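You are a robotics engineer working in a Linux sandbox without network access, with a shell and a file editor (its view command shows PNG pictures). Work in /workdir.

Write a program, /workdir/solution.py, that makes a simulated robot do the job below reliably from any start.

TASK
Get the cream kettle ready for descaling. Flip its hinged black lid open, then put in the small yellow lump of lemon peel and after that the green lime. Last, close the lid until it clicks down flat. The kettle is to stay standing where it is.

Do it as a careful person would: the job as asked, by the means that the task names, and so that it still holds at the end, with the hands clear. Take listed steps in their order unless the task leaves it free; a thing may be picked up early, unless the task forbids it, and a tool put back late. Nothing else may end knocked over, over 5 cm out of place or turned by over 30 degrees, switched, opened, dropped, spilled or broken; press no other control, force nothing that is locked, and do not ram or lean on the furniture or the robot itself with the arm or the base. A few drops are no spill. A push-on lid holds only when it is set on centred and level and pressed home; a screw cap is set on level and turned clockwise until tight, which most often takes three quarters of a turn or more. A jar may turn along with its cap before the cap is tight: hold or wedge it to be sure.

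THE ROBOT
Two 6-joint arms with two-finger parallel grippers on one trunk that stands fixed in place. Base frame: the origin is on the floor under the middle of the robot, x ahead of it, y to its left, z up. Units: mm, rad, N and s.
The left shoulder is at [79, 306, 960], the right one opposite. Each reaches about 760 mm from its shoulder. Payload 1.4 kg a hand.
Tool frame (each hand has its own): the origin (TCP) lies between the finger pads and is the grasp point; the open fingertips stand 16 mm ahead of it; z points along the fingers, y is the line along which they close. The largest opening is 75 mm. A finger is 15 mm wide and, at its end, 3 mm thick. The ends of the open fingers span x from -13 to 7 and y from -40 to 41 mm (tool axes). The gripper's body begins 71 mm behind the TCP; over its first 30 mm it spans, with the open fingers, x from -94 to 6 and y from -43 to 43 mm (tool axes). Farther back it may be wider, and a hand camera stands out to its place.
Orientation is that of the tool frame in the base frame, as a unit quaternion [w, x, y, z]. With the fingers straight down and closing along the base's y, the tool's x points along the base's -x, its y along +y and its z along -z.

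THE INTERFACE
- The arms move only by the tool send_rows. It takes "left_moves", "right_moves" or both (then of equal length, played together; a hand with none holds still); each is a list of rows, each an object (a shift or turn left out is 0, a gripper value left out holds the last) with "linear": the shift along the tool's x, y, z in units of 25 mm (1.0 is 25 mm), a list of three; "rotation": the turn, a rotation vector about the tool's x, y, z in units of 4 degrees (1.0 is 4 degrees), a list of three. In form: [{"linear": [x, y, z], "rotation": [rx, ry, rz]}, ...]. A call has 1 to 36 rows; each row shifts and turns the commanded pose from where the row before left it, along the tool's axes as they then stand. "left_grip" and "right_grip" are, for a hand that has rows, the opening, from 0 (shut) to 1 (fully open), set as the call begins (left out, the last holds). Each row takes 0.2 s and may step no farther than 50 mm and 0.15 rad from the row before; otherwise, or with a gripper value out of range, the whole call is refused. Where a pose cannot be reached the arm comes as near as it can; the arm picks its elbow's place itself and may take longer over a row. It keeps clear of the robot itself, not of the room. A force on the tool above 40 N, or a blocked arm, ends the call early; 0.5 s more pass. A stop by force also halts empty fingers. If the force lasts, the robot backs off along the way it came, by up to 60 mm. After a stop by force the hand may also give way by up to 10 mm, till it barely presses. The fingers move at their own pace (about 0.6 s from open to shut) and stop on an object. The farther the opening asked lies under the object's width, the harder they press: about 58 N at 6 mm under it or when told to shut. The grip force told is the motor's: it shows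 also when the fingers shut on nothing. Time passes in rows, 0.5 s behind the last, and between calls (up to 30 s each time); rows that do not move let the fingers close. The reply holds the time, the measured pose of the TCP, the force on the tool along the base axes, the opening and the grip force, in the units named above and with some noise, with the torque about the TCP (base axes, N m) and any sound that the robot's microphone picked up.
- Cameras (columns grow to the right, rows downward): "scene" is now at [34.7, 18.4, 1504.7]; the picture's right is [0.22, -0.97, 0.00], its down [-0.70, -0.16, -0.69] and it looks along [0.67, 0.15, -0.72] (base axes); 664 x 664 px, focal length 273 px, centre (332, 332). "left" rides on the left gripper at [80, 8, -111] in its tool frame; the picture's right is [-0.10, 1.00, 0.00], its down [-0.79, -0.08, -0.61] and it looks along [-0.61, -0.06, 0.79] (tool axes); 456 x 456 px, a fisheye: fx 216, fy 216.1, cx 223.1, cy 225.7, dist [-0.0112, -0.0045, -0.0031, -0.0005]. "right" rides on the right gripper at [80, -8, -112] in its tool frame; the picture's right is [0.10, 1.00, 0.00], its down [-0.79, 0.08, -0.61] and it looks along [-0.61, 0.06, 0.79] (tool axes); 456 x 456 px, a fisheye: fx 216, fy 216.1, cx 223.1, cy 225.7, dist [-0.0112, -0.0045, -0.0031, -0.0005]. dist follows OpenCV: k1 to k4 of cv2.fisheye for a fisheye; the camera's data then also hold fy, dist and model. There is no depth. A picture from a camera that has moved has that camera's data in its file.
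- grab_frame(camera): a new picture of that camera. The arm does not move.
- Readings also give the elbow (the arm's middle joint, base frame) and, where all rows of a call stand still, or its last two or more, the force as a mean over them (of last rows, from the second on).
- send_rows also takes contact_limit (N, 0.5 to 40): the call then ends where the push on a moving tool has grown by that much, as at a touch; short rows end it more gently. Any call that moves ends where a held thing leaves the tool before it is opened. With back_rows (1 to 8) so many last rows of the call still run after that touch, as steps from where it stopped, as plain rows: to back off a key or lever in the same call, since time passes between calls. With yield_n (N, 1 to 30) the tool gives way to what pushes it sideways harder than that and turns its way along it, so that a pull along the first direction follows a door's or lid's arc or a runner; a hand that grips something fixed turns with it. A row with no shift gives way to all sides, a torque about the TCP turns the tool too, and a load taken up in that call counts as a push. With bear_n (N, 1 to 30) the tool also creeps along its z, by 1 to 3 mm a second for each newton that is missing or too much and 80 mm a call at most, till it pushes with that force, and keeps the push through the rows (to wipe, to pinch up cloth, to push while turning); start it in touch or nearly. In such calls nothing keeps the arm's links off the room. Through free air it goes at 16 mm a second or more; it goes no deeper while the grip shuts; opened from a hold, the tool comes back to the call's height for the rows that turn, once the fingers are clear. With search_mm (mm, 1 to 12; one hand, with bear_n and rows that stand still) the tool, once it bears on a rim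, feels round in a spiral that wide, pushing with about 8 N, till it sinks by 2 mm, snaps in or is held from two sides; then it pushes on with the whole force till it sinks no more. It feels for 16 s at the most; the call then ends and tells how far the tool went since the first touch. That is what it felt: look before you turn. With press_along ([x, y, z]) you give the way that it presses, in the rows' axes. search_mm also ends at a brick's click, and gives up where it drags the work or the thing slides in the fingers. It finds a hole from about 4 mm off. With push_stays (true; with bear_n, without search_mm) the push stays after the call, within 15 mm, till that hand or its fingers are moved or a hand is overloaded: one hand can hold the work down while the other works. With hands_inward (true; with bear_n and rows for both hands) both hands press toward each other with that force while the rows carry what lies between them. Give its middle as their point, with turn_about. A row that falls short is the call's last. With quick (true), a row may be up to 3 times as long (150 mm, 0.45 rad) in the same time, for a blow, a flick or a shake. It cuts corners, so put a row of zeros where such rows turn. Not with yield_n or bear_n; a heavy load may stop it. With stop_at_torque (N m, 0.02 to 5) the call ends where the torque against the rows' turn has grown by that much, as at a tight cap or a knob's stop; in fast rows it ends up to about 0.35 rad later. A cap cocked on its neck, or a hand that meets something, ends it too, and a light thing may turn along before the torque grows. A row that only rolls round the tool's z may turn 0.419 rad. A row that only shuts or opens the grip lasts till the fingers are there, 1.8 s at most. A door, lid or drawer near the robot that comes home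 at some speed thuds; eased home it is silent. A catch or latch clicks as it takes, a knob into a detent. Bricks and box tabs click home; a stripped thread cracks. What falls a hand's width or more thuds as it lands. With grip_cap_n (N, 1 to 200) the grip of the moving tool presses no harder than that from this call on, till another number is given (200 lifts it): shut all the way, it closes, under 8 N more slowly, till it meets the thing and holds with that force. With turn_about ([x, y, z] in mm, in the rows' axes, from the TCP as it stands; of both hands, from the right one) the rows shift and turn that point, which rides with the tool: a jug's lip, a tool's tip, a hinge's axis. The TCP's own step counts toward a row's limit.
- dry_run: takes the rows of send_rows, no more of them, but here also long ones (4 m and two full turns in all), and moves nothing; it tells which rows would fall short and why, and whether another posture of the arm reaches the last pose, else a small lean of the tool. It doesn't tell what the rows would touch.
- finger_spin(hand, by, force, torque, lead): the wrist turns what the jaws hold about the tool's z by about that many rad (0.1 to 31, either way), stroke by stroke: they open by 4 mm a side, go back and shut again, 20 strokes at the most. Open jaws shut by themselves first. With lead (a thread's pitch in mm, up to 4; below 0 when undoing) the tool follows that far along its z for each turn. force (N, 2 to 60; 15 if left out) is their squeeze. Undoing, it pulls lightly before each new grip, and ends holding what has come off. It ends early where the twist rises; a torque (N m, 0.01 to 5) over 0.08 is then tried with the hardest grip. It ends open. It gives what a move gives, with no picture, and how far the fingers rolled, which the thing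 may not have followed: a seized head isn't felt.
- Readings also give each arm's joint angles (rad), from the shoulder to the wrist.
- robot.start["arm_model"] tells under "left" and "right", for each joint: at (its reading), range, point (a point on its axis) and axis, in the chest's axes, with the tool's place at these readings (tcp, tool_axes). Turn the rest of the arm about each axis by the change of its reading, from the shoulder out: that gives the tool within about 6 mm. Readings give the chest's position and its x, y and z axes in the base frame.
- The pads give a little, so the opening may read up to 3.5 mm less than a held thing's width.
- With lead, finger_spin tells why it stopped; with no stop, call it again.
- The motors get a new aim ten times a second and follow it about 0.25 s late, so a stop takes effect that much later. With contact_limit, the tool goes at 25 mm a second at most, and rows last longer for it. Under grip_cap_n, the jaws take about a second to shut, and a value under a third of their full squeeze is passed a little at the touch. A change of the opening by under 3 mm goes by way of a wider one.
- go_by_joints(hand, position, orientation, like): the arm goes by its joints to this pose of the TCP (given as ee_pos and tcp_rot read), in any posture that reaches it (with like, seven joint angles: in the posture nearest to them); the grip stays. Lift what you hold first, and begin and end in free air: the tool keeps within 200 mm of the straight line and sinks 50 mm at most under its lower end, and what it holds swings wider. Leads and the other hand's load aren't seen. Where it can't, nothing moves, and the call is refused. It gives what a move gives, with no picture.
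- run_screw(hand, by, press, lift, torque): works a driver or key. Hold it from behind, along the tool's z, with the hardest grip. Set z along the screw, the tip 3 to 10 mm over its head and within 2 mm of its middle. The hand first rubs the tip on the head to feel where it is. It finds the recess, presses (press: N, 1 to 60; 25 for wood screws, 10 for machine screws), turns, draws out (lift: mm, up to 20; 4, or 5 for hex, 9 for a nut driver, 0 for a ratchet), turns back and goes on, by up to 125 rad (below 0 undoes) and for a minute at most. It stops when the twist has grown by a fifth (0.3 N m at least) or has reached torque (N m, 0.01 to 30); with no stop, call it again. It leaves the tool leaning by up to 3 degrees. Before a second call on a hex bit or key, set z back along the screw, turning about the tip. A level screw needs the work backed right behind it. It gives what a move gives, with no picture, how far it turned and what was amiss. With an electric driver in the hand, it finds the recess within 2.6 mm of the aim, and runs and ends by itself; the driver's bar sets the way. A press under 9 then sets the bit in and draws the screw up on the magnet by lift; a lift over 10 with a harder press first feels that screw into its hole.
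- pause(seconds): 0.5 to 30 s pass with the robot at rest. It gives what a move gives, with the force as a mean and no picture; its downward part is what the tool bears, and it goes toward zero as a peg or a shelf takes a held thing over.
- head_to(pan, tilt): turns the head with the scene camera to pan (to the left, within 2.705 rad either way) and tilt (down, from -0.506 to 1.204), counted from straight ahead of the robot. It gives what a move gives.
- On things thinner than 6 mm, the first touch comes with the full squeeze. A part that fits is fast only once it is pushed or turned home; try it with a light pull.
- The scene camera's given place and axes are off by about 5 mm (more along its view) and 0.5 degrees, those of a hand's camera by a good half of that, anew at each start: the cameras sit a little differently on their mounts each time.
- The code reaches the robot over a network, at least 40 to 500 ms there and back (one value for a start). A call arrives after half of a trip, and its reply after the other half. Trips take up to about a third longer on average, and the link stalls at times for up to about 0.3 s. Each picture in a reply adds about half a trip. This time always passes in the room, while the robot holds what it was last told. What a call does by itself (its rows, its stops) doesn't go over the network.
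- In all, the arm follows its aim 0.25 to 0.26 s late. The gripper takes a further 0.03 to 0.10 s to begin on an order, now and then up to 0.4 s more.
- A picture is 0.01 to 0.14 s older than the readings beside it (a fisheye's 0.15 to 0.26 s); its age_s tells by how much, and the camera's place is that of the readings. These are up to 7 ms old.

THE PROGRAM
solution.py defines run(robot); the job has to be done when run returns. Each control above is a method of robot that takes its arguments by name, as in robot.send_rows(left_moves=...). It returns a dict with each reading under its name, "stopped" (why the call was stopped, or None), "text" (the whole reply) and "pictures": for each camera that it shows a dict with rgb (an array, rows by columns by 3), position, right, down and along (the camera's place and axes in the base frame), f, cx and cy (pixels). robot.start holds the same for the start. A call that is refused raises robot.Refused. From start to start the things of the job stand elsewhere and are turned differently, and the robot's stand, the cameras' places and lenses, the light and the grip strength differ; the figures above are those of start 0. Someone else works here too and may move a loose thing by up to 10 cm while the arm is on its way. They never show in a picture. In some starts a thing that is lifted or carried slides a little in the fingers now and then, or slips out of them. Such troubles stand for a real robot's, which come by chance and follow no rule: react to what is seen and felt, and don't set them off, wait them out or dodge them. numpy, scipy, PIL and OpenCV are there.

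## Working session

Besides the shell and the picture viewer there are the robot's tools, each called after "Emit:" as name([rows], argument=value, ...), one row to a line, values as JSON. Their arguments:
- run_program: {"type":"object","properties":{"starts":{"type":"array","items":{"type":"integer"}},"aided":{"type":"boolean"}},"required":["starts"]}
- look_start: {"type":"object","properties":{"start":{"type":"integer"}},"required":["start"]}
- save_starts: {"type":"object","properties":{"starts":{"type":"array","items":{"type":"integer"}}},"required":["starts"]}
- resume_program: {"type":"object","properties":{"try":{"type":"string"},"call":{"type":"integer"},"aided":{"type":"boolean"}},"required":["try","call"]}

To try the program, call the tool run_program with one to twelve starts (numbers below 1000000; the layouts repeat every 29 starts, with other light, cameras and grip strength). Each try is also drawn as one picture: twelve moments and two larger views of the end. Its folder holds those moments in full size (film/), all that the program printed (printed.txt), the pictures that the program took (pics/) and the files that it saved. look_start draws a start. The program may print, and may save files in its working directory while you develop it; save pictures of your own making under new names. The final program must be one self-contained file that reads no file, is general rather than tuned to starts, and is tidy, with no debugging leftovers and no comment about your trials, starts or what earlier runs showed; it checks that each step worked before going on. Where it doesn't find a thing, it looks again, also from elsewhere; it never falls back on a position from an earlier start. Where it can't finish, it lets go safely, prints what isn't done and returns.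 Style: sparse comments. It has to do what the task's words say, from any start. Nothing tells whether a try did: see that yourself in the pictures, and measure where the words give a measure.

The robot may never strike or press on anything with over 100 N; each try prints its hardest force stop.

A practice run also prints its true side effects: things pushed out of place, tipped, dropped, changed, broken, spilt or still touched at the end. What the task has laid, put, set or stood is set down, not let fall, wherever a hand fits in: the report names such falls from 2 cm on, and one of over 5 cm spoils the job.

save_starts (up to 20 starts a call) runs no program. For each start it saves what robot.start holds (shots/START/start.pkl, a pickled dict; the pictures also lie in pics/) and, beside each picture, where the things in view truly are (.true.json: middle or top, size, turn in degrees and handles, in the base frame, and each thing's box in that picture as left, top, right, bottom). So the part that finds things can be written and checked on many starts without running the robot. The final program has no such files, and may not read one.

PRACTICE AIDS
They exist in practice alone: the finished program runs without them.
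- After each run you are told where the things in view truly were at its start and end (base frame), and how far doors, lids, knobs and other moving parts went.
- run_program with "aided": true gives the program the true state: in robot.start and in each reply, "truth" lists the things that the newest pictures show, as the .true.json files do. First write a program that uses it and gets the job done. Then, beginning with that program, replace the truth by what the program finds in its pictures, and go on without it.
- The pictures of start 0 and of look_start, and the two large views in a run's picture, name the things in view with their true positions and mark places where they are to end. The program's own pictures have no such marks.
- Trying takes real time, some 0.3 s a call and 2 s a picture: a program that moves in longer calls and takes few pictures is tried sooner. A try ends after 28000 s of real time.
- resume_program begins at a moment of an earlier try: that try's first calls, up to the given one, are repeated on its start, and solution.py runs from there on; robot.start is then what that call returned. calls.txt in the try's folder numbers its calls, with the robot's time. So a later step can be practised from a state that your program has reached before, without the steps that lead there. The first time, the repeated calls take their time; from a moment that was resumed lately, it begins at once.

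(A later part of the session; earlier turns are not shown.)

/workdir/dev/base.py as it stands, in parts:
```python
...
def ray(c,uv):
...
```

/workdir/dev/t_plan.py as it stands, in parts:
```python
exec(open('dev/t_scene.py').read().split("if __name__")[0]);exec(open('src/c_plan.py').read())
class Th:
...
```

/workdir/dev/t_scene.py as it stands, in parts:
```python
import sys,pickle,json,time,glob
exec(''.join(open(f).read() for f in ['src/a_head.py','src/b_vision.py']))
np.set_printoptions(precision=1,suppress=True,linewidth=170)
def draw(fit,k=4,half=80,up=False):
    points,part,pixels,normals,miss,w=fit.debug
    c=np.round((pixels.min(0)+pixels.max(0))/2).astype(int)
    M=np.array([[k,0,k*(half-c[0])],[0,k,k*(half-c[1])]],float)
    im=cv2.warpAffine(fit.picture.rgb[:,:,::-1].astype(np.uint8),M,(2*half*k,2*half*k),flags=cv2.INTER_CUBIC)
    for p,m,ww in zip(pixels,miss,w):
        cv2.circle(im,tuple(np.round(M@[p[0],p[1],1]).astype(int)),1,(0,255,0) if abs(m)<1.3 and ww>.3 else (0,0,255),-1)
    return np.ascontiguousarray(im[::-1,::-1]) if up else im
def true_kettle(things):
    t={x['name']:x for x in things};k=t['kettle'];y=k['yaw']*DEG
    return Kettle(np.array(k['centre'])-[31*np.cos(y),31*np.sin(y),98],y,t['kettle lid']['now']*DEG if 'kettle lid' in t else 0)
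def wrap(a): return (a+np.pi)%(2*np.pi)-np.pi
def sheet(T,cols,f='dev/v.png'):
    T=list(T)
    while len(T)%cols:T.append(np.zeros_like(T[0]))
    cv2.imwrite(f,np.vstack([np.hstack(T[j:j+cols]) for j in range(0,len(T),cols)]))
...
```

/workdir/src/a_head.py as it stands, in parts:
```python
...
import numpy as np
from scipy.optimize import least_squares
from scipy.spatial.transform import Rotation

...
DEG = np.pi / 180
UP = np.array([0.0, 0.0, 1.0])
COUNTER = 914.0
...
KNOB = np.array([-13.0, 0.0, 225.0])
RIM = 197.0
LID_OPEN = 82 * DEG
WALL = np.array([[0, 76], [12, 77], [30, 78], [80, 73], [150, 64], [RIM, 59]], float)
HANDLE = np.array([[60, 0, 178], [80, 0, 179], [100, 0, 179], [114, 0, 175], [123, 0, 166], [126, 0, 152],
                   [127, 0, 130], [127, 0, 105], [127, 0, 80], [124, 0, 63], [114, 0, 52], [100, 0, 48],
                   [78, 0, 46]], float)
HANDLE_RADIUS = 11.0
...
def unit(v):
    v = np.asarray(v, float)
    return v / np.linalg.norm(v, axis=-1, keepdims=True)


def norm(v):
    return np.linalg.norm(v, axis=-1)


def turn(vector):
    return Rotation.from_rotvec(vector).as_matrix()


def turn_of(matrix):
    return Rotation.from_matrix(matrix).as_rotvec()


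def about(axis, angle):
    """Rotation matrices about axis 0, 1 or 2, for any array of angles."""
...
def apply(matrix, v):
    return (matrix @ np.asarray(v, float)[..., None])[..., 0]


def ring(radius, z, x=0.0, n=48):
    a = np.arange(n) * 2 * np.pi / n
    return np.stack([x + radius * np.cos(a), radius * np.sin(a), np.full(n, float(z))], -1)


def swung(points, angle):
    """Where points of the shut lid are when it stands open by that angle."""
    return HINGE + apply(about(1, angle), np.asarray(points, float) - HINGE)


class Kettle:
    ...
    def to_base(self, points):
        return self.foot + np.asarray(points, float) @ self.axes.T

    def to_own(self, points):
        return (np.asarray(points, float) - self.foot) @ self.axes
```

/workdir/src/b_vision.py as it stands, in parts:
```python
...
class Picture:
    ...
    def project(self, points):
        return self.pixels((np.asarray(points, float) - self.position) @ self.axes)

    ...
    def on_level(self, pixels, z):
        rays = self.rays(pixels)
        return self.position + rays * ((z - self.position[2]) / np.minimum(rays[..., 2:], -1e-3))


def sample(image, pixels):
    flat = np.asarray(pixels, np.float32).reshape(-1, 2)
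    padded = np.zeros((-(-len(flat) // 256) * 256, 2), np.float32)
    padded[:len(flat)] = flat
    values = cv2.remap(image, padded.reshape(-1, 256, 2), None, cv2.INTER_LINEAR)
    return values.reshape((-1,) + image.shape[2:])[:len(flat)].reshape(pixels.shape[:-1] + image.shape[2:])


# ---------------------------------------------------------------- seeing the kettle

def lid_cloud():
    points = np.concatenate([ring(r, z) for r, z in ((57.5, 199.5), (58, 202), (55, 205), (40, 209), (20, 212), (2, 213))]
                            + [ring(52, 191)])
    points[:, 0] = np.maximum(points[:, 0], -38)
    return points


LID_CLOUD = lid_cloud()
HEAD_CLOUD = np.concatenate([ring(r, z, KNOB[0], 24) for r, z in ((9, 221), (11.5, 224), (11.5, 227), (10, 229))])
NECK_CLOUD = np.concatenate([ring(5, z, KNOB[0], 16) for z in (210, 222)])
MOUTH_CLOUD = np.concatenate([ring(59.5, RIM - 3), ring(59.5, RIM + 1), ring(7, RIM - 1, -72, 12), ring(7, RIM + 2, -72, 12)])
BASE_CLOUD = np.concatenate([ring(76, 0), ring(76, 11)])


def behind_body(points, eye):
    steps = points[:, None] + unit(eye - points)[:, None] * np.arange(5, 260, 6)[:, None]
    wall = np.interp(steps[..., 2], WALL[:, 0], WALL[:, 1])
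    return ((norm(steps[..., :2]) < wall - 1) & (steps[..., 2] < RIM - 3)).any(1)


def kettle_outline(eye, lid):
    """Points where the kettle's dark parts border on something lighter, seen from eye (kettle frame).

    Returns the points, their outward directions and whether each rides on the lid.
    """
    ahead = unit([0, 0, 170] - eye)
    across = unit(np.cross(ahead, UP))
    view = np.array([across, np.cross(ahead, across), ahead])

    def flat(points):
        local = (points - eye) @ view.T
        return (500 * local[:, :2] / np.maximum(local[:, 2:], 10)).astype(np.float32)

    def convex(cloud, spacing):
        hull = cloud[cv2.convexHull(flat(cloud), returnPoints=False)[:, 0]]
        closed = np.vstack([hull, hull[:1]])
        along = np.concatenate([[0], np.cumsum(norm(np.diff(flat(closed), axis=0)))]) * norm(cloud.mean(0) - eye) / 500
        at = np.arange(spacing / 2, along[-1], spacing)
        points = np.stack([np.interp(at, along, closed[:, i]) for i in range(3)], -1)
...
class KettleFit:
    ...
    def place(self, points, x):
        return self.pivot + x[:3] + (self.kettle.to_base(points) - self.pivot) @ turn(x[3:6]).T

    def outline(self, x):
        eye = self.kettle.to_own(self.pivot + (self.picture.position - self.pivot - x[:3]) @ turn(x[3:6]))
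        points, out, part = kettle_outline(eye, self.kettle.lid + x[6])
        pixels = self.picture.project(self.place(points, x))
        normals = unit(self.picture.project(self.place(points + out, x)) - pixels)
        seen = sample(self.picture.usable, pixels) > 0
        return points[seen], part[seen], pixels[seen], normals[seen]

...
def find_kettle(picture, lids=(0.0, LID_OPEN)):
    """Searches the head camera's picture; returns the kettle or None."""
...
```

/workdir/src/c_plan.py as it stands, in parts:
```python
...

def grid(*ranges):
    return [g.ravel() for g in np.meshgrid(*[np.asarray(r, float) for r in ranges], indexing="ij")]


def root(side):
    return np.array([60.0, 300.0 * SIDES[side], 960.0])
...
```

View /workdir/dev/v.png

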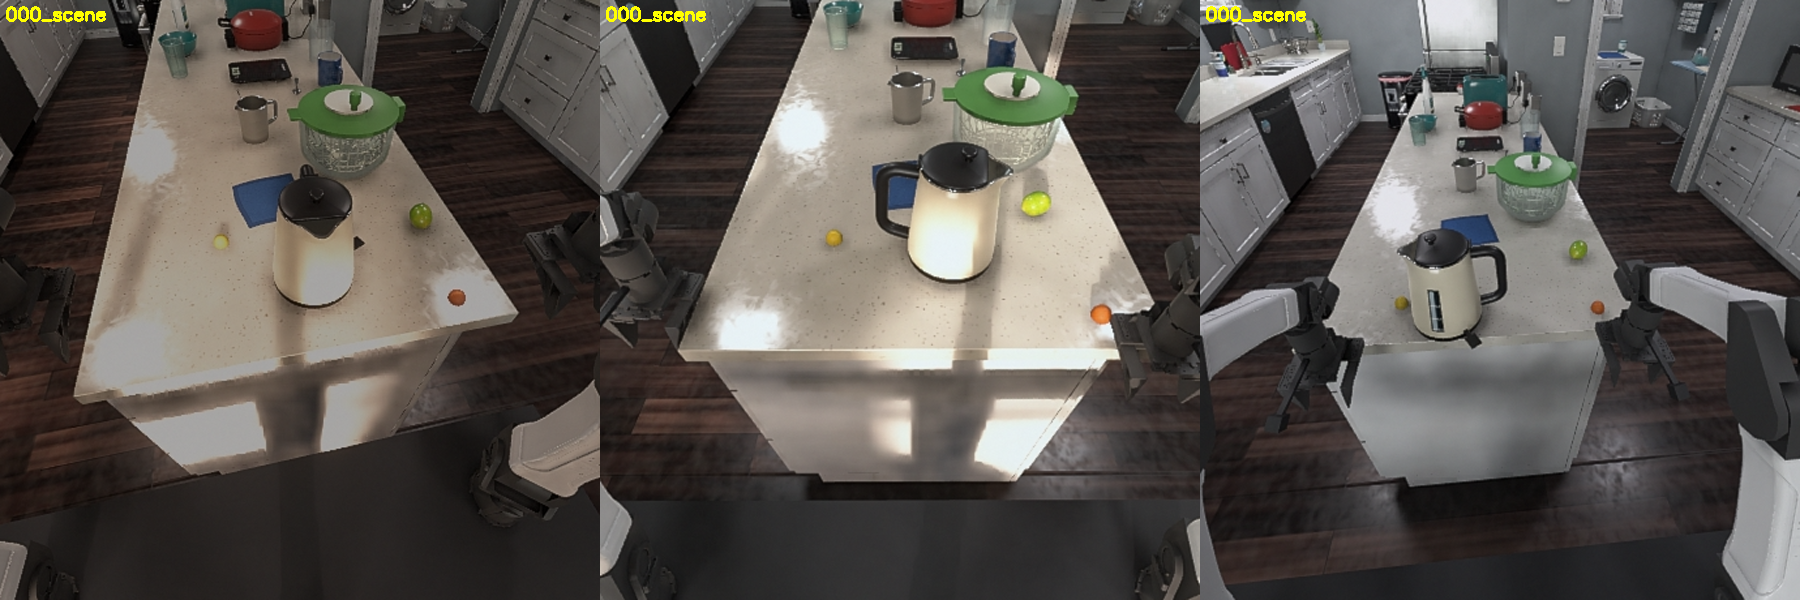

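```bash
cd /workdir; cat > src/b2_things.py <<'EOF'
# ---------------------------------------------------------------- seeing the small things

PEEL, LIME, CARROT = "lemon peel", "lime", "carrot end"
SIZES = {PEEL: (32.0, 32.0, 22.0), LIME: (59.0, 48.0, 46.0), CARROT: (32.0, 32.0, 22.0)}
GREEN_TO_RED = {PEEL: 0.89, LIME: 1.22, CARROT: 0.56}
SPINNER_TOP = COUNTER + 150


class Thing:
    def __init__(self, name, centre, yaw=0.0):
        self.name, self.size, self.centre, self.yaw = name, np.array(SIZES[name]), np.asarray(centre, float), yaw


class Blob:
    """A patch of orange, yellow or lime green, taken for an ellipse."""

    def __init__(self, picture, outline, colour):
        self.eye = picture.position
        rays = picture.rays(outline)
        ahead = unit(rays.mean(0))
        across = unit(np.cross(ahead, UP + [1e-3, 0, 0]))
        plane = np.array([across, np.cross(ahead, across)])
        m = cv2.moments((1000 * rays @ plane.T / (rays @ ahead)[:, None]).astype(np.float32))
        area = max(m["m00"], 1e-6)
        squares, ways = np.linalg.eigh(np.array([[m["mu20"], m["mu11"]], [m["mu11"], m["mu02"]]]) / area)
        self.minor, self.major = np.arctan(np.maximum(np.sqrt(np.abs(squares)) / 500, 1e-4))
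        self.ray = unit(ahead + np.array([m["m10"], m["m01"]]) / area / 1000 @ plane)
        lengthwise = np.cross(np.cross(ways[:, 1] @ plane, self.ray), UP)
        self.yaw = np.arctan2(lengthwise[1], lengthwise[0])

        surround = sample(picture.balanced, outline + 3.5 * unit(outline - outline.mean(0)))
        light = (surround.mean(-1) > 0.35 * picture.white) & (surround.min(-1) > 0.6 * surround.max(-1))
        self.on_light = light.mean()
        red, green, blue = colour / (np.median(surround[light], 0) if self.on_light > 0.3 else 1)
        self.green_to_red, self.vividness = green / red, 1 - blue / max(red, green)

    def distance(self, name):
        return 23.5 / np.sin(self.minor) if name == LIME else 16 / np.sin(self.major)

    def by_size(self, name):
        return self.eye + self.ray * self.distance(name)

    def on_counter(self, name):
        return self.eye + self.ray * (COUNTER + SIZES[name][2] / 2 - self.eye[2]) / min(self.ray[2], -1e-3)

    def doubt(self, name, centre):
        """How ill the patch suits that thing at that place. Strong light pales a colour and evens its red and green."""
        paled = np.clip((0.62 - self.vividness) / 0.3, 0, 1)
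        expected = GREEN_TO_RED[name] + paled * (1.05 - GREEN_TO_RED[name]) * (0.4 if name == CARROT else 0.8)
        scale = np.log(norm(centre - self.eye) / self.distance(name))
        return ((np.log(self.green_to_red / expected) / (0.07 + 0.05 * paled)) ** 2 + (scale / (0.13 if scale > 0 else 0.22)) ** 2
                + (max(self.major / self.minor - 1.35, 0) / 0.5) ** 2 + 2 * paled + (max(0.25 - self.vividness, 0) / 0.02) ** 2)


def find_blobs(picture):
    smooth = cv2.GaussianBlur(picture.balanced, (0, 0), 0.6)
    red, green, blue = np.moveaxis(smooth, -1, 0)
    bright = np.maximum(red, green)
    chroma = bright - blue
    warm = (np.minimum(red, green) - blue > 0.1 * bright) & (bright > 0.12 * picture.white)
    blobs = []
    for level, orange in itertools.product((0.5, 0.38, 0.25), (False, True)):
        core = (warm & (chroma > level * bright) & ((green < 0.72 * red) == orange)).astype(np.uint8)
        core = cv2.morphologyEx(cv2.morphologyEx(core, cv2.MORPH_OPEN, np.ones((2, 2)), anchor=(0, 0)), cv2.MORPH_CLOSE, np.ones((3, 3)))
        _, labels, stats, _ = cv2.connectedComponentsWithStats(core)
        for label in np.flatnonzero((stats[1:, 4] >= 14) & (stats[1:, 2:4].max(1) < 150)) + 1:
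            x, y, w, h, _ = stats[label]
            corner = np.maximum([x - 6, y - 6], 0)
            window = np.s_[corner[1]:y + h + 6, corner[0]:x + w + 6]
            patch = labels[window] == label
            near = cv2.dilate(patch.astype(np.uint8), np.ones((7, 7)))
            ground = np.clip(np.median(chroma[window][near == 0]) if (near == 0).any() else 0, 4, 40)
            # The edge lies where the colour has fallen by half; it is found to a quarter of a pixel.
            over = (chroma[window] - (cv2.dilate(chroma[window], np.ones((7, 7))) + ground) / 2 - 2) * near - (1.0 - near)
            fine = cv2.resize(over.astype(np.float32), None, fx=4, fy=4, interpolation=cv2.INTER_LINEAR) > 0
            contours, _ = cv2.findContours(fine.astype(np.uint8), cv2.RETR_EXTERNAL, cv2.CHAIN_APPROX_SIMPLE)
            if contours:
                contour = max(contours, key=cv2.contourArea)
                hull = cv2.convexHull(contour)
                if len(hull) >= 6 and cv2.contourArea(contour) > 0.7 * cv2.contourArea(hull) > 150:
                    blobs.append(Blob(picture, corner + (hull[:, 0] - 1.5) / 4, np.median(smooth[window][patch], 0)))
    return blobs


def find_things(picture):
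    """The small things that lie on the counter, by name."""
    best = {}
    for blob in find_blobs(picture):
        doubt, name = min((blob.doubt(name, blob.on_counter(name)) + 8 * max(0.8 - blob.on_light, 0), name) for name in SIZES)
        centre = blob.on_counter(name)
        if blob.on_light > 0.3 and 230 < centre[0] < 950 and abs(centre[1]) < 650 and doubt < best.get(name, [9])[0]:
            best[name] = doubt, Thing(name, centre, blob.yaw)
            best[name][1].doubt = doubt  #DEV
    return {name: thing for name, (_, thing) in best.items()}


def find_posts(picture):
    """The salad spinner, known by its green lid, as a post (x, y, radius, top) to keep clear of."""
    red, green, blue = np.moveaxis(picture.balanced, -1, 0)
    lid = ((green > 1.3 * red) & (green > 1.3 * blue) & (green > 0.2 * picture.white) & (blue > 0.55 * red)).astype(np.uint8)
    contours, _ = cv2.findContours(cv2.morphologyEx(lid, cv2.MORPH_OPEN, np.ones((3, 3))), cv2.RETR_EXTERNAL, cv2.CHAIN_APPROX_SIMPLE)
    posts = []
    for contour in contours:
        (x, y), radius = cv2.minEnclosingCircle(picture.on_level(contour[:, 0], SPINNER_TOP - 10)[:, :2].astype(np.float32))
        if 105 < radius < 200 and np.hypot(x, y) < 1300:
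            posts.append((x, y, radius, SPINNER_TOP + 40))
    return posts
EOF
cat > dev/t_things.py <<'EOF'
exec(open('dev/t_scene.py').read().split("if __name__")[0]);exec(open('src/b2_things.py').read())
import os
E={n:[] for n in SIZES};Y=[];t0=time.time()
for i in sorted(int(x) for x in os.listdir('shots')):
    s=pickle.load(open(f'shots/{i}/start.pkl','rb'));T={t['name']:t for t in json.load(open(f'shots/{i}/pics/000_scene.true.json'))['things']}
    pic=Picture(s['pictures']['scene']);F=find_things(pic)
    for n in SIZES:
        if n in F and n in T:
            e=F[n].centre-T[n]['centre'];E[n].append([*e[:2],F[n].doubt])
            if norm(e)>25 or F[n].doubt>3: print(i,n,e,round(F[n].doubt,1))
            if n==LIME: Y.append(wrap(2*(F[n].yaw-T[n]['yaw']*DEG))/2/DEG)
        elif n in F or (n in T and 'box' in T[n]): print(i,i%29,f'{n[:5]} found={(F[n].centre,F[n].doubt) if n in F else None} true={T[n]["centre"] if n in T else None} ')
    if len(find_posts(pic))!=1: print(i,'posts',find_posts(pic))
for n in E: print(n,np.mean(E[n],0),np.std(E[n],0))
print(np.percentile(np.abs(Y),[50,80,95]),time.time()-t0)
EOF
python3 dev/t_things.py
```

```text
4 carrot end [-3.9 -2.6  0. ] 3.5
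1026 carrot end [-7.3  2.6  0. ] 3.3
1031 carrot end [-6.5  1.5  0. ] 3.7
1061 carrot end [-6.4 -5.2  0. ] 3.9
1065 carrot end [ 3.1 -9.4  0. ] 3.4
lemon peel [-1.9  0.6  0.6] [7.  5.6 0.4]
lime [1.1 0.2 0.4] [7.3 5.9 0.3]
carrot end [-2.1  1.8  1.2] [5.8 5.6 0.8]
[ 6.6 12.  19.2] 10.17349648475647
```

```bash
cd /workdir; cat > dev/t_scene2.py <<'EOF'
exec(open('dev/t_scene.py').read().split("if __name__")[0])
import os
from multiprocessing import Pool
def one(i):
    s=pickle.load(open(f'shots/{i}/start.pkl','rb'));tk=true_kettle(json.load(open(f'shots/{i}/pics/000_scene.true.json'))['things'])
    t0=time.time();fit=find_kettle(Picture(s['pictures']['scene']))
    e=np.r_[fit.kettle.foot+fit.x[:3]-tk.foot,wrap(fit.kettle.yaw+fit.x[5]-tk.yaw)/DEG]
    return i,e,fit.lid,fit.quality,time.time()-t0,draw(fit),tk.yaw
with Pool(2) as p: R=p.map(one,sorted(int(x) for x in os.listdir('shots')))
T=[]
for i,e,lid,q,t,im,y in R:
    if norm(e[:3])>17 or abs(e[3])>4 or lid>.1 or q<.66: print(i,i%29,e,round(lid/DEG),round(q,2),round(y/DEG));T.append(im)
E=np.array([r[1] for r in R]);print(E.mean(0),E.std(0),np.median([r[3] for r in R]),np.mean([r[4] for r in R]))
Y=np.array([r[6] for r in R])/DEG
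print([(a,np.round(E[(Y>=a)&(Y<a+45),3].mean(),1),np.round(E[(Y>=a)&(Y<a+45),3].std(),1)) for a in range(-180,180,45) if ((Y>=a)&(Y<a+45)).any()])
if T: sheet(T[:6],3)
EOF
OMP_NUM_THREADS=1 python3 dev/t_scene2.py | sed 's/np.float64//g'
```

```text
1 1 [ 3.8 -0.3 -1.8  4.2] 0 0.79 81
4 4 [ -1.4   4.8   1.4 -10.2] 0 0.46 5
24 24 [ 4.8  0.8  1.4 -4.2] 0 0.84 3
1019 4 [ 9.4 -2.6 -1.  -5.3] 0 0.75 5
1020 5 [0.4 3.8 1.5 7.1] 0 0.63 -4
1031 16 [-9.2  3.6  3.3 -6.1] 0 0.76 -7
1039 24 [-1.6  6.5 -2.2  5.5] 0 0.8 3
1044 0 [ 9.4 14.8 -4.2  1.9] 0 0.78 90
1048 4 [0.  7.8 1.  5. ] 0 0.81 5
1049 5 [-3.3  0.1 -0.8  4.1] 0 0.66 -4
[ 2.   0.8 -0.4  0.1] [5.5 4.5 2.3 2.4] 0.7947368421052632 0.7894251543447512
[(-180, (-1.0), (0.8)), (-135, (-0.8), (0.8)), (-90, (-2.0), (0.7)), (-45, (0.4), (2.7)), (0, (-1.7), (5.0)), (45, (1.4), (1.9)), (90, (1.9), (0.8)), (135, (0.3), (0.6))]
```

View /workdir/dev/v.png

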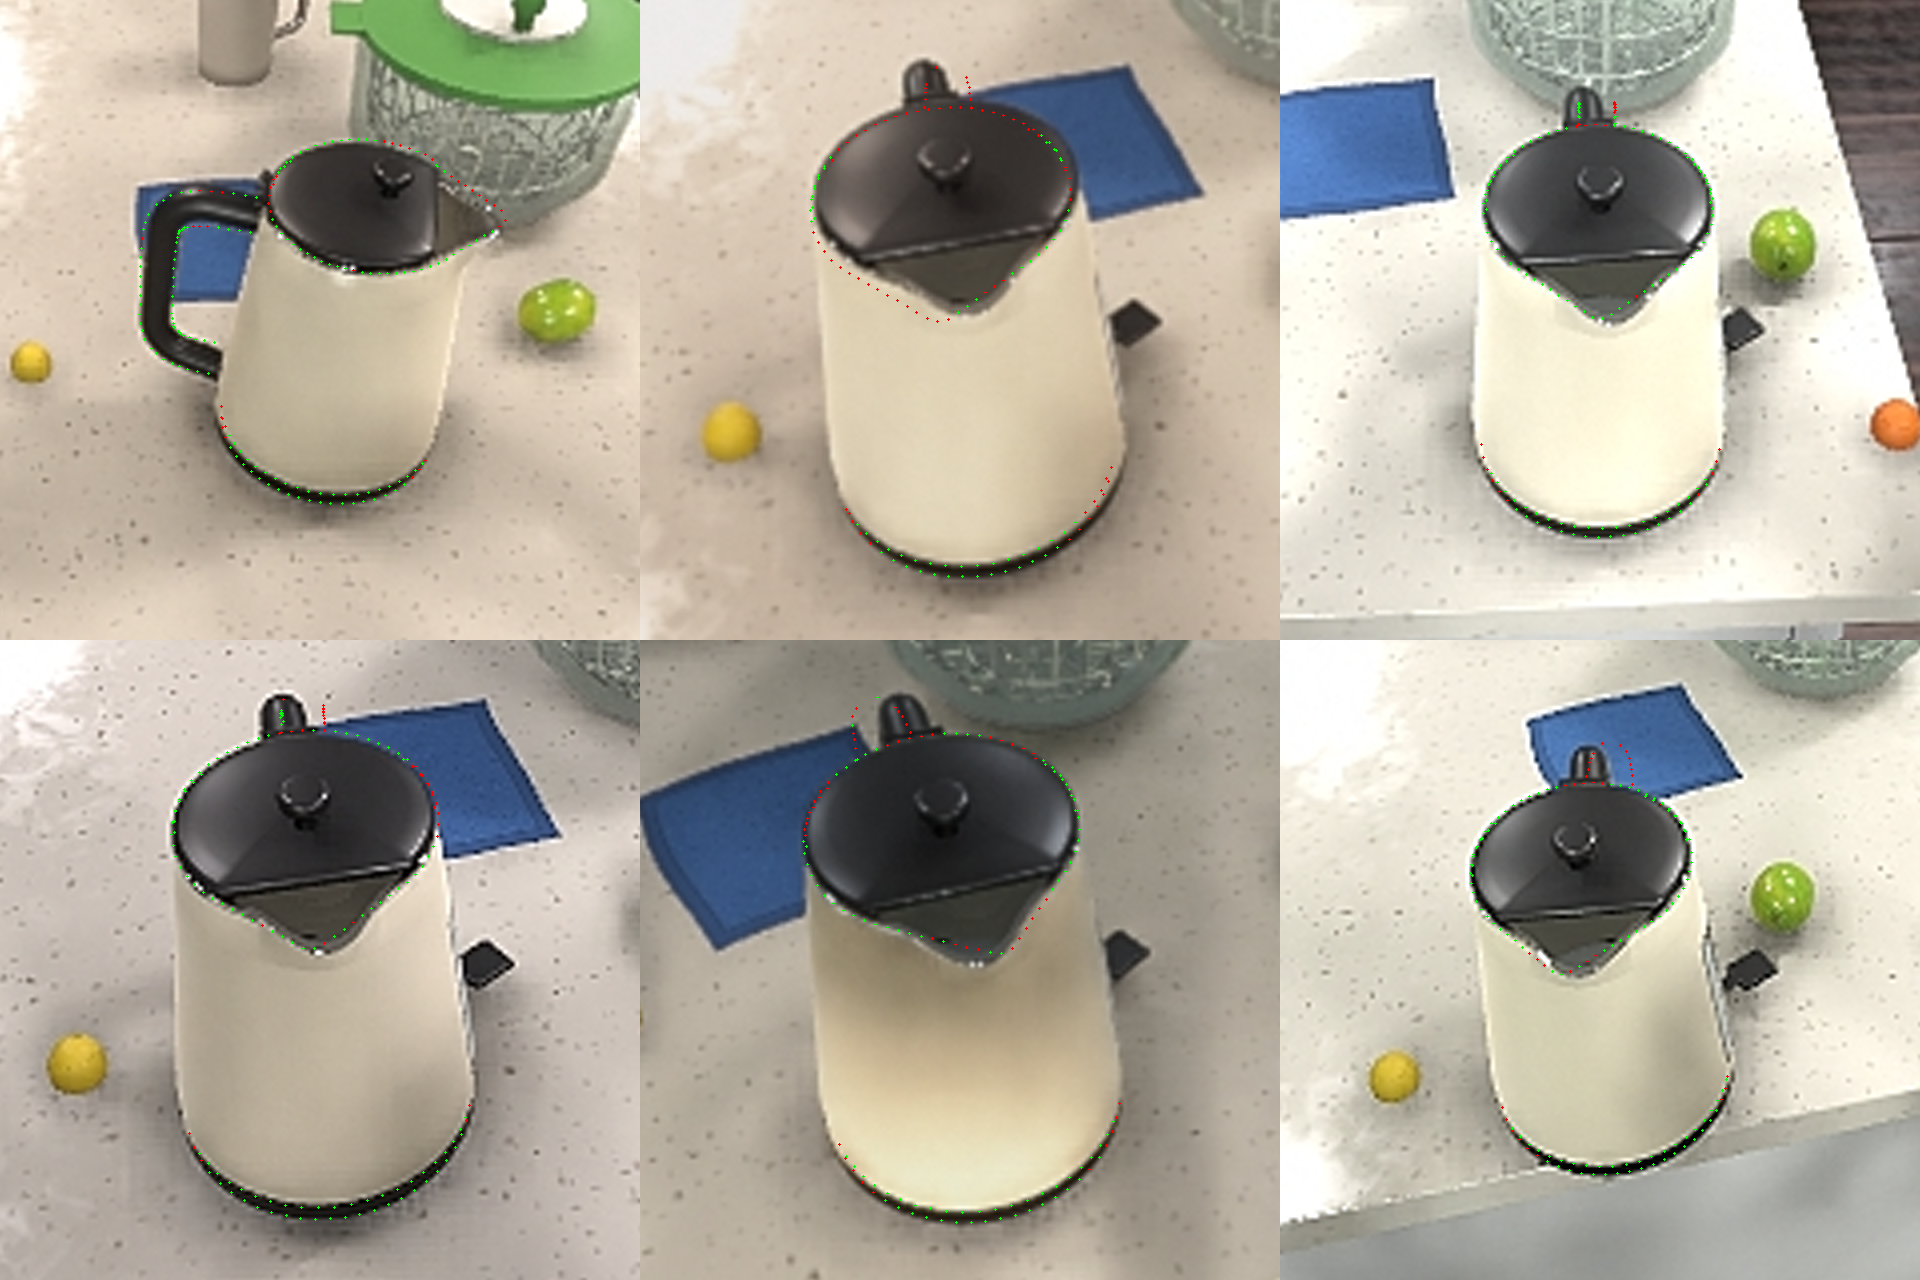

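```bash
cd /workdir; python3 - <<'EOF'
s=open('src/b_vision.py').read()
a=s.index("# ---------------------------------------------------------------- seeing the kettle")
s=s[:a]+'''# ---------------------------------------------------------------- seeing the kettle

def lid_cloud():
    points = np.concatenate([ring(r, z) for r, z in LID_PROFILE])
    points[:, 0] = np.maximum(points[:, 0], LID_FRONT)
    return points


LID_CLOUD = lid_cloud()
HEAD_CLOUD = np.concatenate([ring(r, z, KNOB[0], 24) for r, z in ((9, 221), (11.5, 224), (11.5, 227), (10, 229))])
NECK_CLOUD = np.concatenate([ring(5, z, KNOB[0], 16) for z in (210, 222)])
MOUTH_CLOUD = np.concatenate([ring(59.5, RIM - 3), ring(59.5, RIM + 1), ring(7, RIM - 1, -72, 12), ring(7, RIM + 2, -72, 12)])
BASE_CLOUD = np.concatenate([ring(76, 0), ring(76, 11)])
PADDLE_CLOUD = np.array(list(itertools.product((98, 128), (-12, 12), (19, 25))), float) @ about(2, -60 * DEG).T
MOUTH, LID, HEAD, NECK, BASE, PADDLE, SEAM, GRIP = range(8)


def behind_body(points, eye):
    steps = points[:, None] + unit(eye - points)[:, None] * np.arange(5, 260, 6)[:, None]
    wall = np.interp(steps[..., 2], WALL[:, 0], WALL[:, 1])
    return ((norm(steps[..., :2]) < wall - 1) & (steps[..., 2] < RIM - 3)).any(1)


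def kettle_outline(eye, lid):
    """Points where the kettle's dark parts border on something lighter, seen from eye (kettle frame).

    Returns the points, their outward directions and the part that each belongs to.
    """
    ahead = unit([0, 0, 170] - eye)
    across = unit(np.cross(ahead, UP))
    view = np.array([across, np.cross(ahead, across), ahead])

    def flat(points):
        local = (points - eye) @ view.T
        return (500 * local[:, :2] / np.maximum(local[:, 2:], 10)).astype(np.float32)

    def convex(cloud, spacing):
        hull = cloud[cv2.convexHull(flat(cloud), returnPoints=False)[:, 0]]
        closed = np.vstack([hull, hull[:1]])
        along = np.concatenate([[0], np.cumsum(norm(np.diff(flat(closed), axis=0)))]) * norm(cloud.mean(0) - eye) / 500
        at = np.arange(spacing / 2, along[-1], spacing)
        points = np.stack([np.interp(at, along, closed[:, i]) for i in range(3)], -1)
        out = unit(np.cross(np.diff(closed, axis=0)[np.searchsorted(along, at) - 1], points - eye))
        return points, out * np.sign(np.sum(out * (points - cloud.mean(0)), -1))[:, None], flat(hull)

    clouds = [(MOUTH_CLOUD, 5), (swung(LID_CLOUD, lid), 5), (swung(HEAD_CLOUD, lid), 2.5),
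              (swung(NECK_CLOUD, lid), 2.5), (BASE_CLOUD, 8), (PADDLE_CLOUD, 5)]
    parts = [convex(*c) for c in clouds]
    hulls = [p[2] for p in parts[:BASE]]
    parts = [p[:2] for p in parts]

    seam = ring(77, 11.5, n=60)
    seam = seam[np.sum(unit(seam[:, :2]) * unit(eye[:2] - seam[:, :2]), -1) > 0.25]
    parts.append((seam, np.tile(UP, (len(seam), 1))))
    at = np.arange(0.4, len(HANDLE) - 1.3, 0.34)
    spine = np.stack([np.interp(at, np.arange(len(HANDLE)), HANDLE[:, i]) for i in range(3)], -1)
    side = unit(np.cross(np.gradient(spine, axis=0), spine - eye))
    side = np.vstack([side, -side])
    edge = np.vstack([spine, spine]) + HANDLE_RADIUS * side
    free = norm(np.cross(unit(edge - eye)[:, None], spine - eye)).min(1) > HANDLE_RADIUS - 1
    parts.append((edge[free], side[free]))

    kept = []
    for part, (points, out) in enumerate(parts):
        probe = points + 1.5 * out
        keep = ~behind_body(probe, eye)
        for other, hull in enumerate(hulls):
            if other != part:
                keep &= np.array([cv2.pointPolygonTest(hull, (x, y), False) < 0 for x, y in flat(probe).tolist()], bool)
        if part == BASE:
            keep &= points[:, 2] < 2
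        kept.append((points[keep], out[keep], np.full(keep.sum(), part)))
    return [np.concatenate(k) for k in zip(*kept)]


def contrast(picture, pixels, normals, reach):
    """How well the pixels lie on edges from dark to light, each from -0.65 to 0.75."""
    inner, outer = sample(picture.gray, pixels - reach * normals), sample(picture.gray, pixels + reach * normals)
    return (np.clip((outer - inner) / (outer + inner + 25) / 0.35, -0.4, 1) - 0.25) * sample(picture.usable, pixels)


def edge_offsets(picture, pixels, normals, reach):
    """Offset along each normal to the best edge from dark to light, and that edge's strength."""
    steps = np.arange(-reach - 2, reach + 2.01, 0.5)
    along = normals[:, None, ::-1] * [1, -1]
    line = pixels[:, None] + normals[:, None] * steps[:, None]
    profile = sum(sample(picture.gray, line + k * along) for k in (-1, 0, 1)) / 3
    rise = profile[:, 6:-2] - profile[:, 2:-6]
    strength = (profile[:, 8:] - profile[:, :-8]) / (profile[:, 8:] + profile[:, :-8] + 25)
    steps = steps[4:-4]
    peak = np.zeros(rise.shape, bool)
    peak[:, 1:-1] = (rise[:, 1:-1] >= rise[:, 2:]) & (rise[:, 1:-1] > rise[:, :-2])
    best = np.argmax(peak * np.clip(strength, 0, 0.45) * (1 - 0.5 * (steps / reach) ** 2), 1).clip(1, len(steps) - 2)
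    rows = np.arange(len(best))
    low, mid, high = (rise[rows, best + k] for k in (-1, 0, 1))
    fine = np.clip(0.25 * (low - high) / np.minimum(low - 2 * mid + high, -1e-3), -0.25, 0.25)
    return steps[best] + fine, np.clip(strength[rows, best] / 0.3, 0, 1) * peak[rows, best]


class KettleFit:
    """Where a picture shows the kettle: x is a shift, a turn about a pivot (base axes) and a change of the lid's angle."""

    def __init__(self, picture, kettle, pivot, spread, x=(0,) * 7):
        self.picture, self.kettle, self.pivot = picture, kettle, np.asarray(pivot, float)
        self.spread, self.x = np.asarray(spread, float), np.array(x, float)
        self.quality = self.lid_quality = 0.0

    @property
    def lid(self):
        return self.kettle.lid + self.x[6]

    def found(self):
        return Kettle((self.kettle.foot + self.x[:3]) * [1, 1, 0] + COUNTER * UP, self.kettle.yaw + self.x[5], self.lid)

    def place(self, points, x):
        return self.pivot + x[:3] + (self.kettle.to_base(points) - self.pivot) @ turn(x[3:6]).T

    def outline(self, x):
        eye = self.kettle.to_own(self.pivot + (self.picture.position - self.pivot - x[:3]) @ turn(x[3:6]))
        points, out, part = kettle_outline(eye, self.kettle.lid + x[6])
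        pixels = self.picture.project(self.place(points, x))
        normals = unit(self.picture.project(self.place(points + out, x)) - pixels)
        seen = sample(self.picture.usable, pixels) > 0
        return points[seen], part[seen], pixels[seen], normals[seen]

    def swing(self, span, tolerance):
        """First guess for a hand's camera: turns the outline about the eye and moves it nearer or farther."""
        points, _, _, normals = self.outline(self.x)
        if len(points) < 30:
            return self
        eye, axes = self.picture.position, self.picture.axes
        local = (self.place(points, self.x) - eye) @ axes
        middle = local.mean(0)
        pan, tilt, roll, farther = grid(*[np.arange(-span, span + 1e-6, 1.2 * DEG)] * 2, np.arange(-2, 3) * span / 3.5,
                                        np.array([-1, 0, 1]) * span / 3)
        turns = turn(np.stack([pan, tilt, 0 * pan], -1)) @ turn(roll[:, None] * unit(middle))
        scores = np.concatenate([
            contrast(self.picture, self.picture.pixels((local + farther[rows, None, None] * middle) @ np.swapaxes(turns[rows], 1, 2)),
                     normals, tolerance).sum(1) for rows in np.array_split(np.arange(len(pan)), 8)])
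        best = np.argmax(scores - 2 * (pan ** 2 + tilt ** 2 + roll ** 2) / span ** 2)
        swing = axes @ turns[best] @ axes.T
        self.x[:3] = eye + swing @ (self.pivot + self.x[:3] - eye + farther[best] * axes @ middle) - self.pivot
        self.x[3:6] = turn_of(swing @ turn(self.x[3:6]))
        return self

    def refine(self, reaches):
        for reach in reaches:
            points, part, pixels, normals = self.outline(self.x)
            if len(points) < 30:
                return self
            offsets, weights = edge_offsets(self.picture, pixels, normals, reach)
            on_lid = np.isin(part, (LID, HEAD, NECK))
            slopes = []
            for step in np.diag([1, 1, 1, 0.005, 0.005, 0.005, 0.005]):
                moved = self.place(np.where(on_lid[:, None], swung(points, step[6]), points), self.x + step)
                slopes.append(np.sum((self.picture.project(moved) - pixels) * normals, -1) / step.sum())
            slopes, change = np.array(slopes).T, np.zeros(7)
            for _ in range(8):
                miss = offsets - slopes @ change
                w = weights / (1 + (miss / (0.2 * reach + 0.3)) ** 2) ** 2 / 2
                change = np.linalg.solve(slopes.T @ (slopes * w[:, None]) + np.diag(self.spread ** -2.0),
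                                         slopes.T @ (w * offsets) - self.x / self.spread ** 2)
            self.x = self.x + change
        hits = (np.abs(miss) < 1.3) & (weights > 0.3)
        self.quality = hits.sum() / max(len(hits), 60)
        self.lid_quality = hits[on_lid].sum() / max(on_lid.sum(), 15)
        self.debug = (points, part, pixels, normals, miss, weights)  #DEV
        return self

    def find_lid(self):
        """Takes the lid's angle that suits the picture best."""
        angles = np.linspace(0, LID_OPEN, 28)
        scores = [contrast(self.picture, *self.outline(np.append(self.x[:6], angle - self.kettle.lid))[2:], 2.0).sum()
                  for angle in angles]
        self.kettle = Kettle(self.kettle.foot, self.kettle.yaw, angles[np.argmax(scores)])
        self.x[6] = 0
        return self


def best_stand(picture, foot, yaws, lids, shifts):
    """The kettle, among all these, whose outline suits the picture best."""
    guesses = []
    for yaw, lid in itertools.product(yaws, lids):
        guess = Kettle(foot, yaw, lid)
        points, out, _ = kettle_outline(guess.to_own(picture.position), lid)
        normals = unit(picture.project(guess.to_base(points + out)) - picture.project(guess.to_base(points)))
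        sums = contrast(picture, picture.project(guess.to_base(points) + shifts[:, None]), normals, 1.8).sum(1)
        guesses.append((sums.max(), Kettle(foot + shifts[np.argmax(sums)], yaw, lid)))
    return max(guesses, key=lambda guess: guess[0])[1]


def fit_from_head(picture, near):
    shifts = np.stack(grid(range(-6, 7, 2), range(-6, 7, 2), [-4, 0, 4]), -1)
    guess = best_stand(picture, near.foot, near.yaw + np.arange(-9, 10, 2) * DEG, [near.lid], shifts)
    fit = KettleFit(picture, guess, guess.foot, [30, 30, 3, 0.006, 0.006, 0.3, 1e-4])
    fit.refine([2.5, 2, 2]).find_lid().spread[6] = 0.05
    return fit.refine([2, 2])


def find_kettle(picture):
    """Searches the head camera's picture for the dark mouth over the pale body over the dark base."""
    feet = np.stack(grid(range(280, 820, 6), range(-450, 451, 6), [COUNTER]), -1)
    facing = about(2, np.arctan2(*(picture.position - feet)[:, 1::-1].T))

    def gray_at(radius, z):
        return sample(picture.gray, picture.project(feet[:, None] + apply(facing[:, None], ring(radius, z)[np.arange(-8, 9, 2)])))

    def darker(a, b):
        return np.clip((b - a) / (a + b + 25) / 0.3, -0.4, 1).mean(1)

    score = (darker(gray_at(50, RIM), gray_at(61, RIM - 14)) + darker(gray_at(25, RIM), gray_at(70, 100))
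             + np.minimum(darker(gray_at(76, 5), gray_at(78, 25)), darker(gray_at(76, 5), gray_at(90, 0))))
    shifts = np.stack(grid(range(-18, 19, 3), range(-18, 19, 3), [0]), -1)
    fits = []
    while len(fits) < 3 and not any(fit.quality > 0.7 for fit in fits):
        foot = feet[np.argmax(score)]
        score[norm(feet - foot) < 30] = -9
        fits.append(fit_from_head(picture, best_stand(picture, foot, np.arange(0, 360, 7.5) * DEG, (0, LID_OPEN), shifts)))
    return max(fits, key=lambda fit: fit.quality)


'''
open('src/b_vision.py','w').write(s)
h=open('src/a_head.py').read()
h=h.replace("LID_OPEN = 82 * DEG\n","LID_OPEN = 82 * DEG\nLID_FRONT = -38.0\nLID_PROFILE = ((52, 191), (57.5, 199.5), (58, 202), (55, 205), (40, 209), (20, 212), (2, 213))\n")
h=h.replace("def ring(","def grid(*ranges):\n    return [g.ravel() for g in np.meshgrid(*[np.asarray(r, float) for r in ranges], indexing=\"ij\")]\n\n\ndef ring(")
h=h.replace("from scipy.optimize import least_squares\n","")
open('src/a_head.py','w').write(h)
c=open('src/c_plan.py').read()
c=c.replace('''def grid(*ranges):
    return [g.ravel() for g in np.meshgrid(*[np.asarray(r, float) for r in ranges], indexing="ij")]


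''','')
open('src/c_plan.py','w').write(c)
EOF
OMP_NUM_THREADS=1 python3 dev/t_scene2.py | sed 's/np.float64//g'
```

```text
1 1 [ 5.7 -0.3 -3.9  4.3] -2 0.82 81
6 6 [-1.  -1.7  2.8  0.8] 34 0.7 57
22 22 [ 6.6 -3.2  5.3 -0.1] 13 0.85 -2
25 25 [-6.2  2.7  3.6  1.5] 6 0.72 126
1001 15 [17.   2.9 -4.4 -1.1] -1 0.79 -149
1011 25 [11.7  0.1 -4.   1.4] 52 0.74 126
1021 6 [  4.5 -11.8  -2.1  -0.8] 37 0.74 57
1032 17 [   3.7   10.1    4.  -144.4] -1 0.57 161
1040 25 [ 3.8 -5.9 -2.8  0.2] 11 0.71 126
1044 0 [10.3 14.8 -4.8  2.2] -1 0.77 90
1050 6 [ 6.  -4.  -1.1  0.7] 40 0.74 57
[ 1.6  0.6  0.2 -1. ] [ 5.9  4.5  3.4 13.9] 0.7942583732057417 1.3715210879614594
[(-180, (-0.9), (0.7)), (-135, (0.0), (0.4)), (-90, (-0.5), (1.2)), (-45, (0.0), (0.6)), (0, (-0.1), (0.6)), (45, (1.2), (1.9)), (90, (1.7), (0.9)), (135, (-10.1), (37.3))]
```

```bash
cd /workdir; cat > dev/t_one.py <<'EOF'
exec(open('dev/t_scene.py').read().split("if __name__")[0])
T=[]
for i in map(int,sys.argv[1:]):
    s=pickle.load(open(f'shots/{i}/start.pkl','rb'))
    fit=find_kettle(Picture(s['pictures']['scene']));T.append(draw(fit,half=75));print(i,fit.lid/DEG,fit.quality,fit.lid_quality)
sheet(T,3)
EOF
python3 dev/t_one.py 6 22 1011 1032 1040 1
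```

```text
6 33.652467930677574 0.703125 0.43478260869565216
22 12.550450922795488 0.8531468531468531 0.7222222222222222
1011 51.74539822392389 0.7441860465116279 0.34210526315789475
1032 -0.9005745317649992 0.5695364238410596 0.5161290322580645
1040 11.178576011416006 0.7095238095238096 0.3793103448275862
1 -2.158275620720702 0.8217821782178217 0.9090909090909091
```

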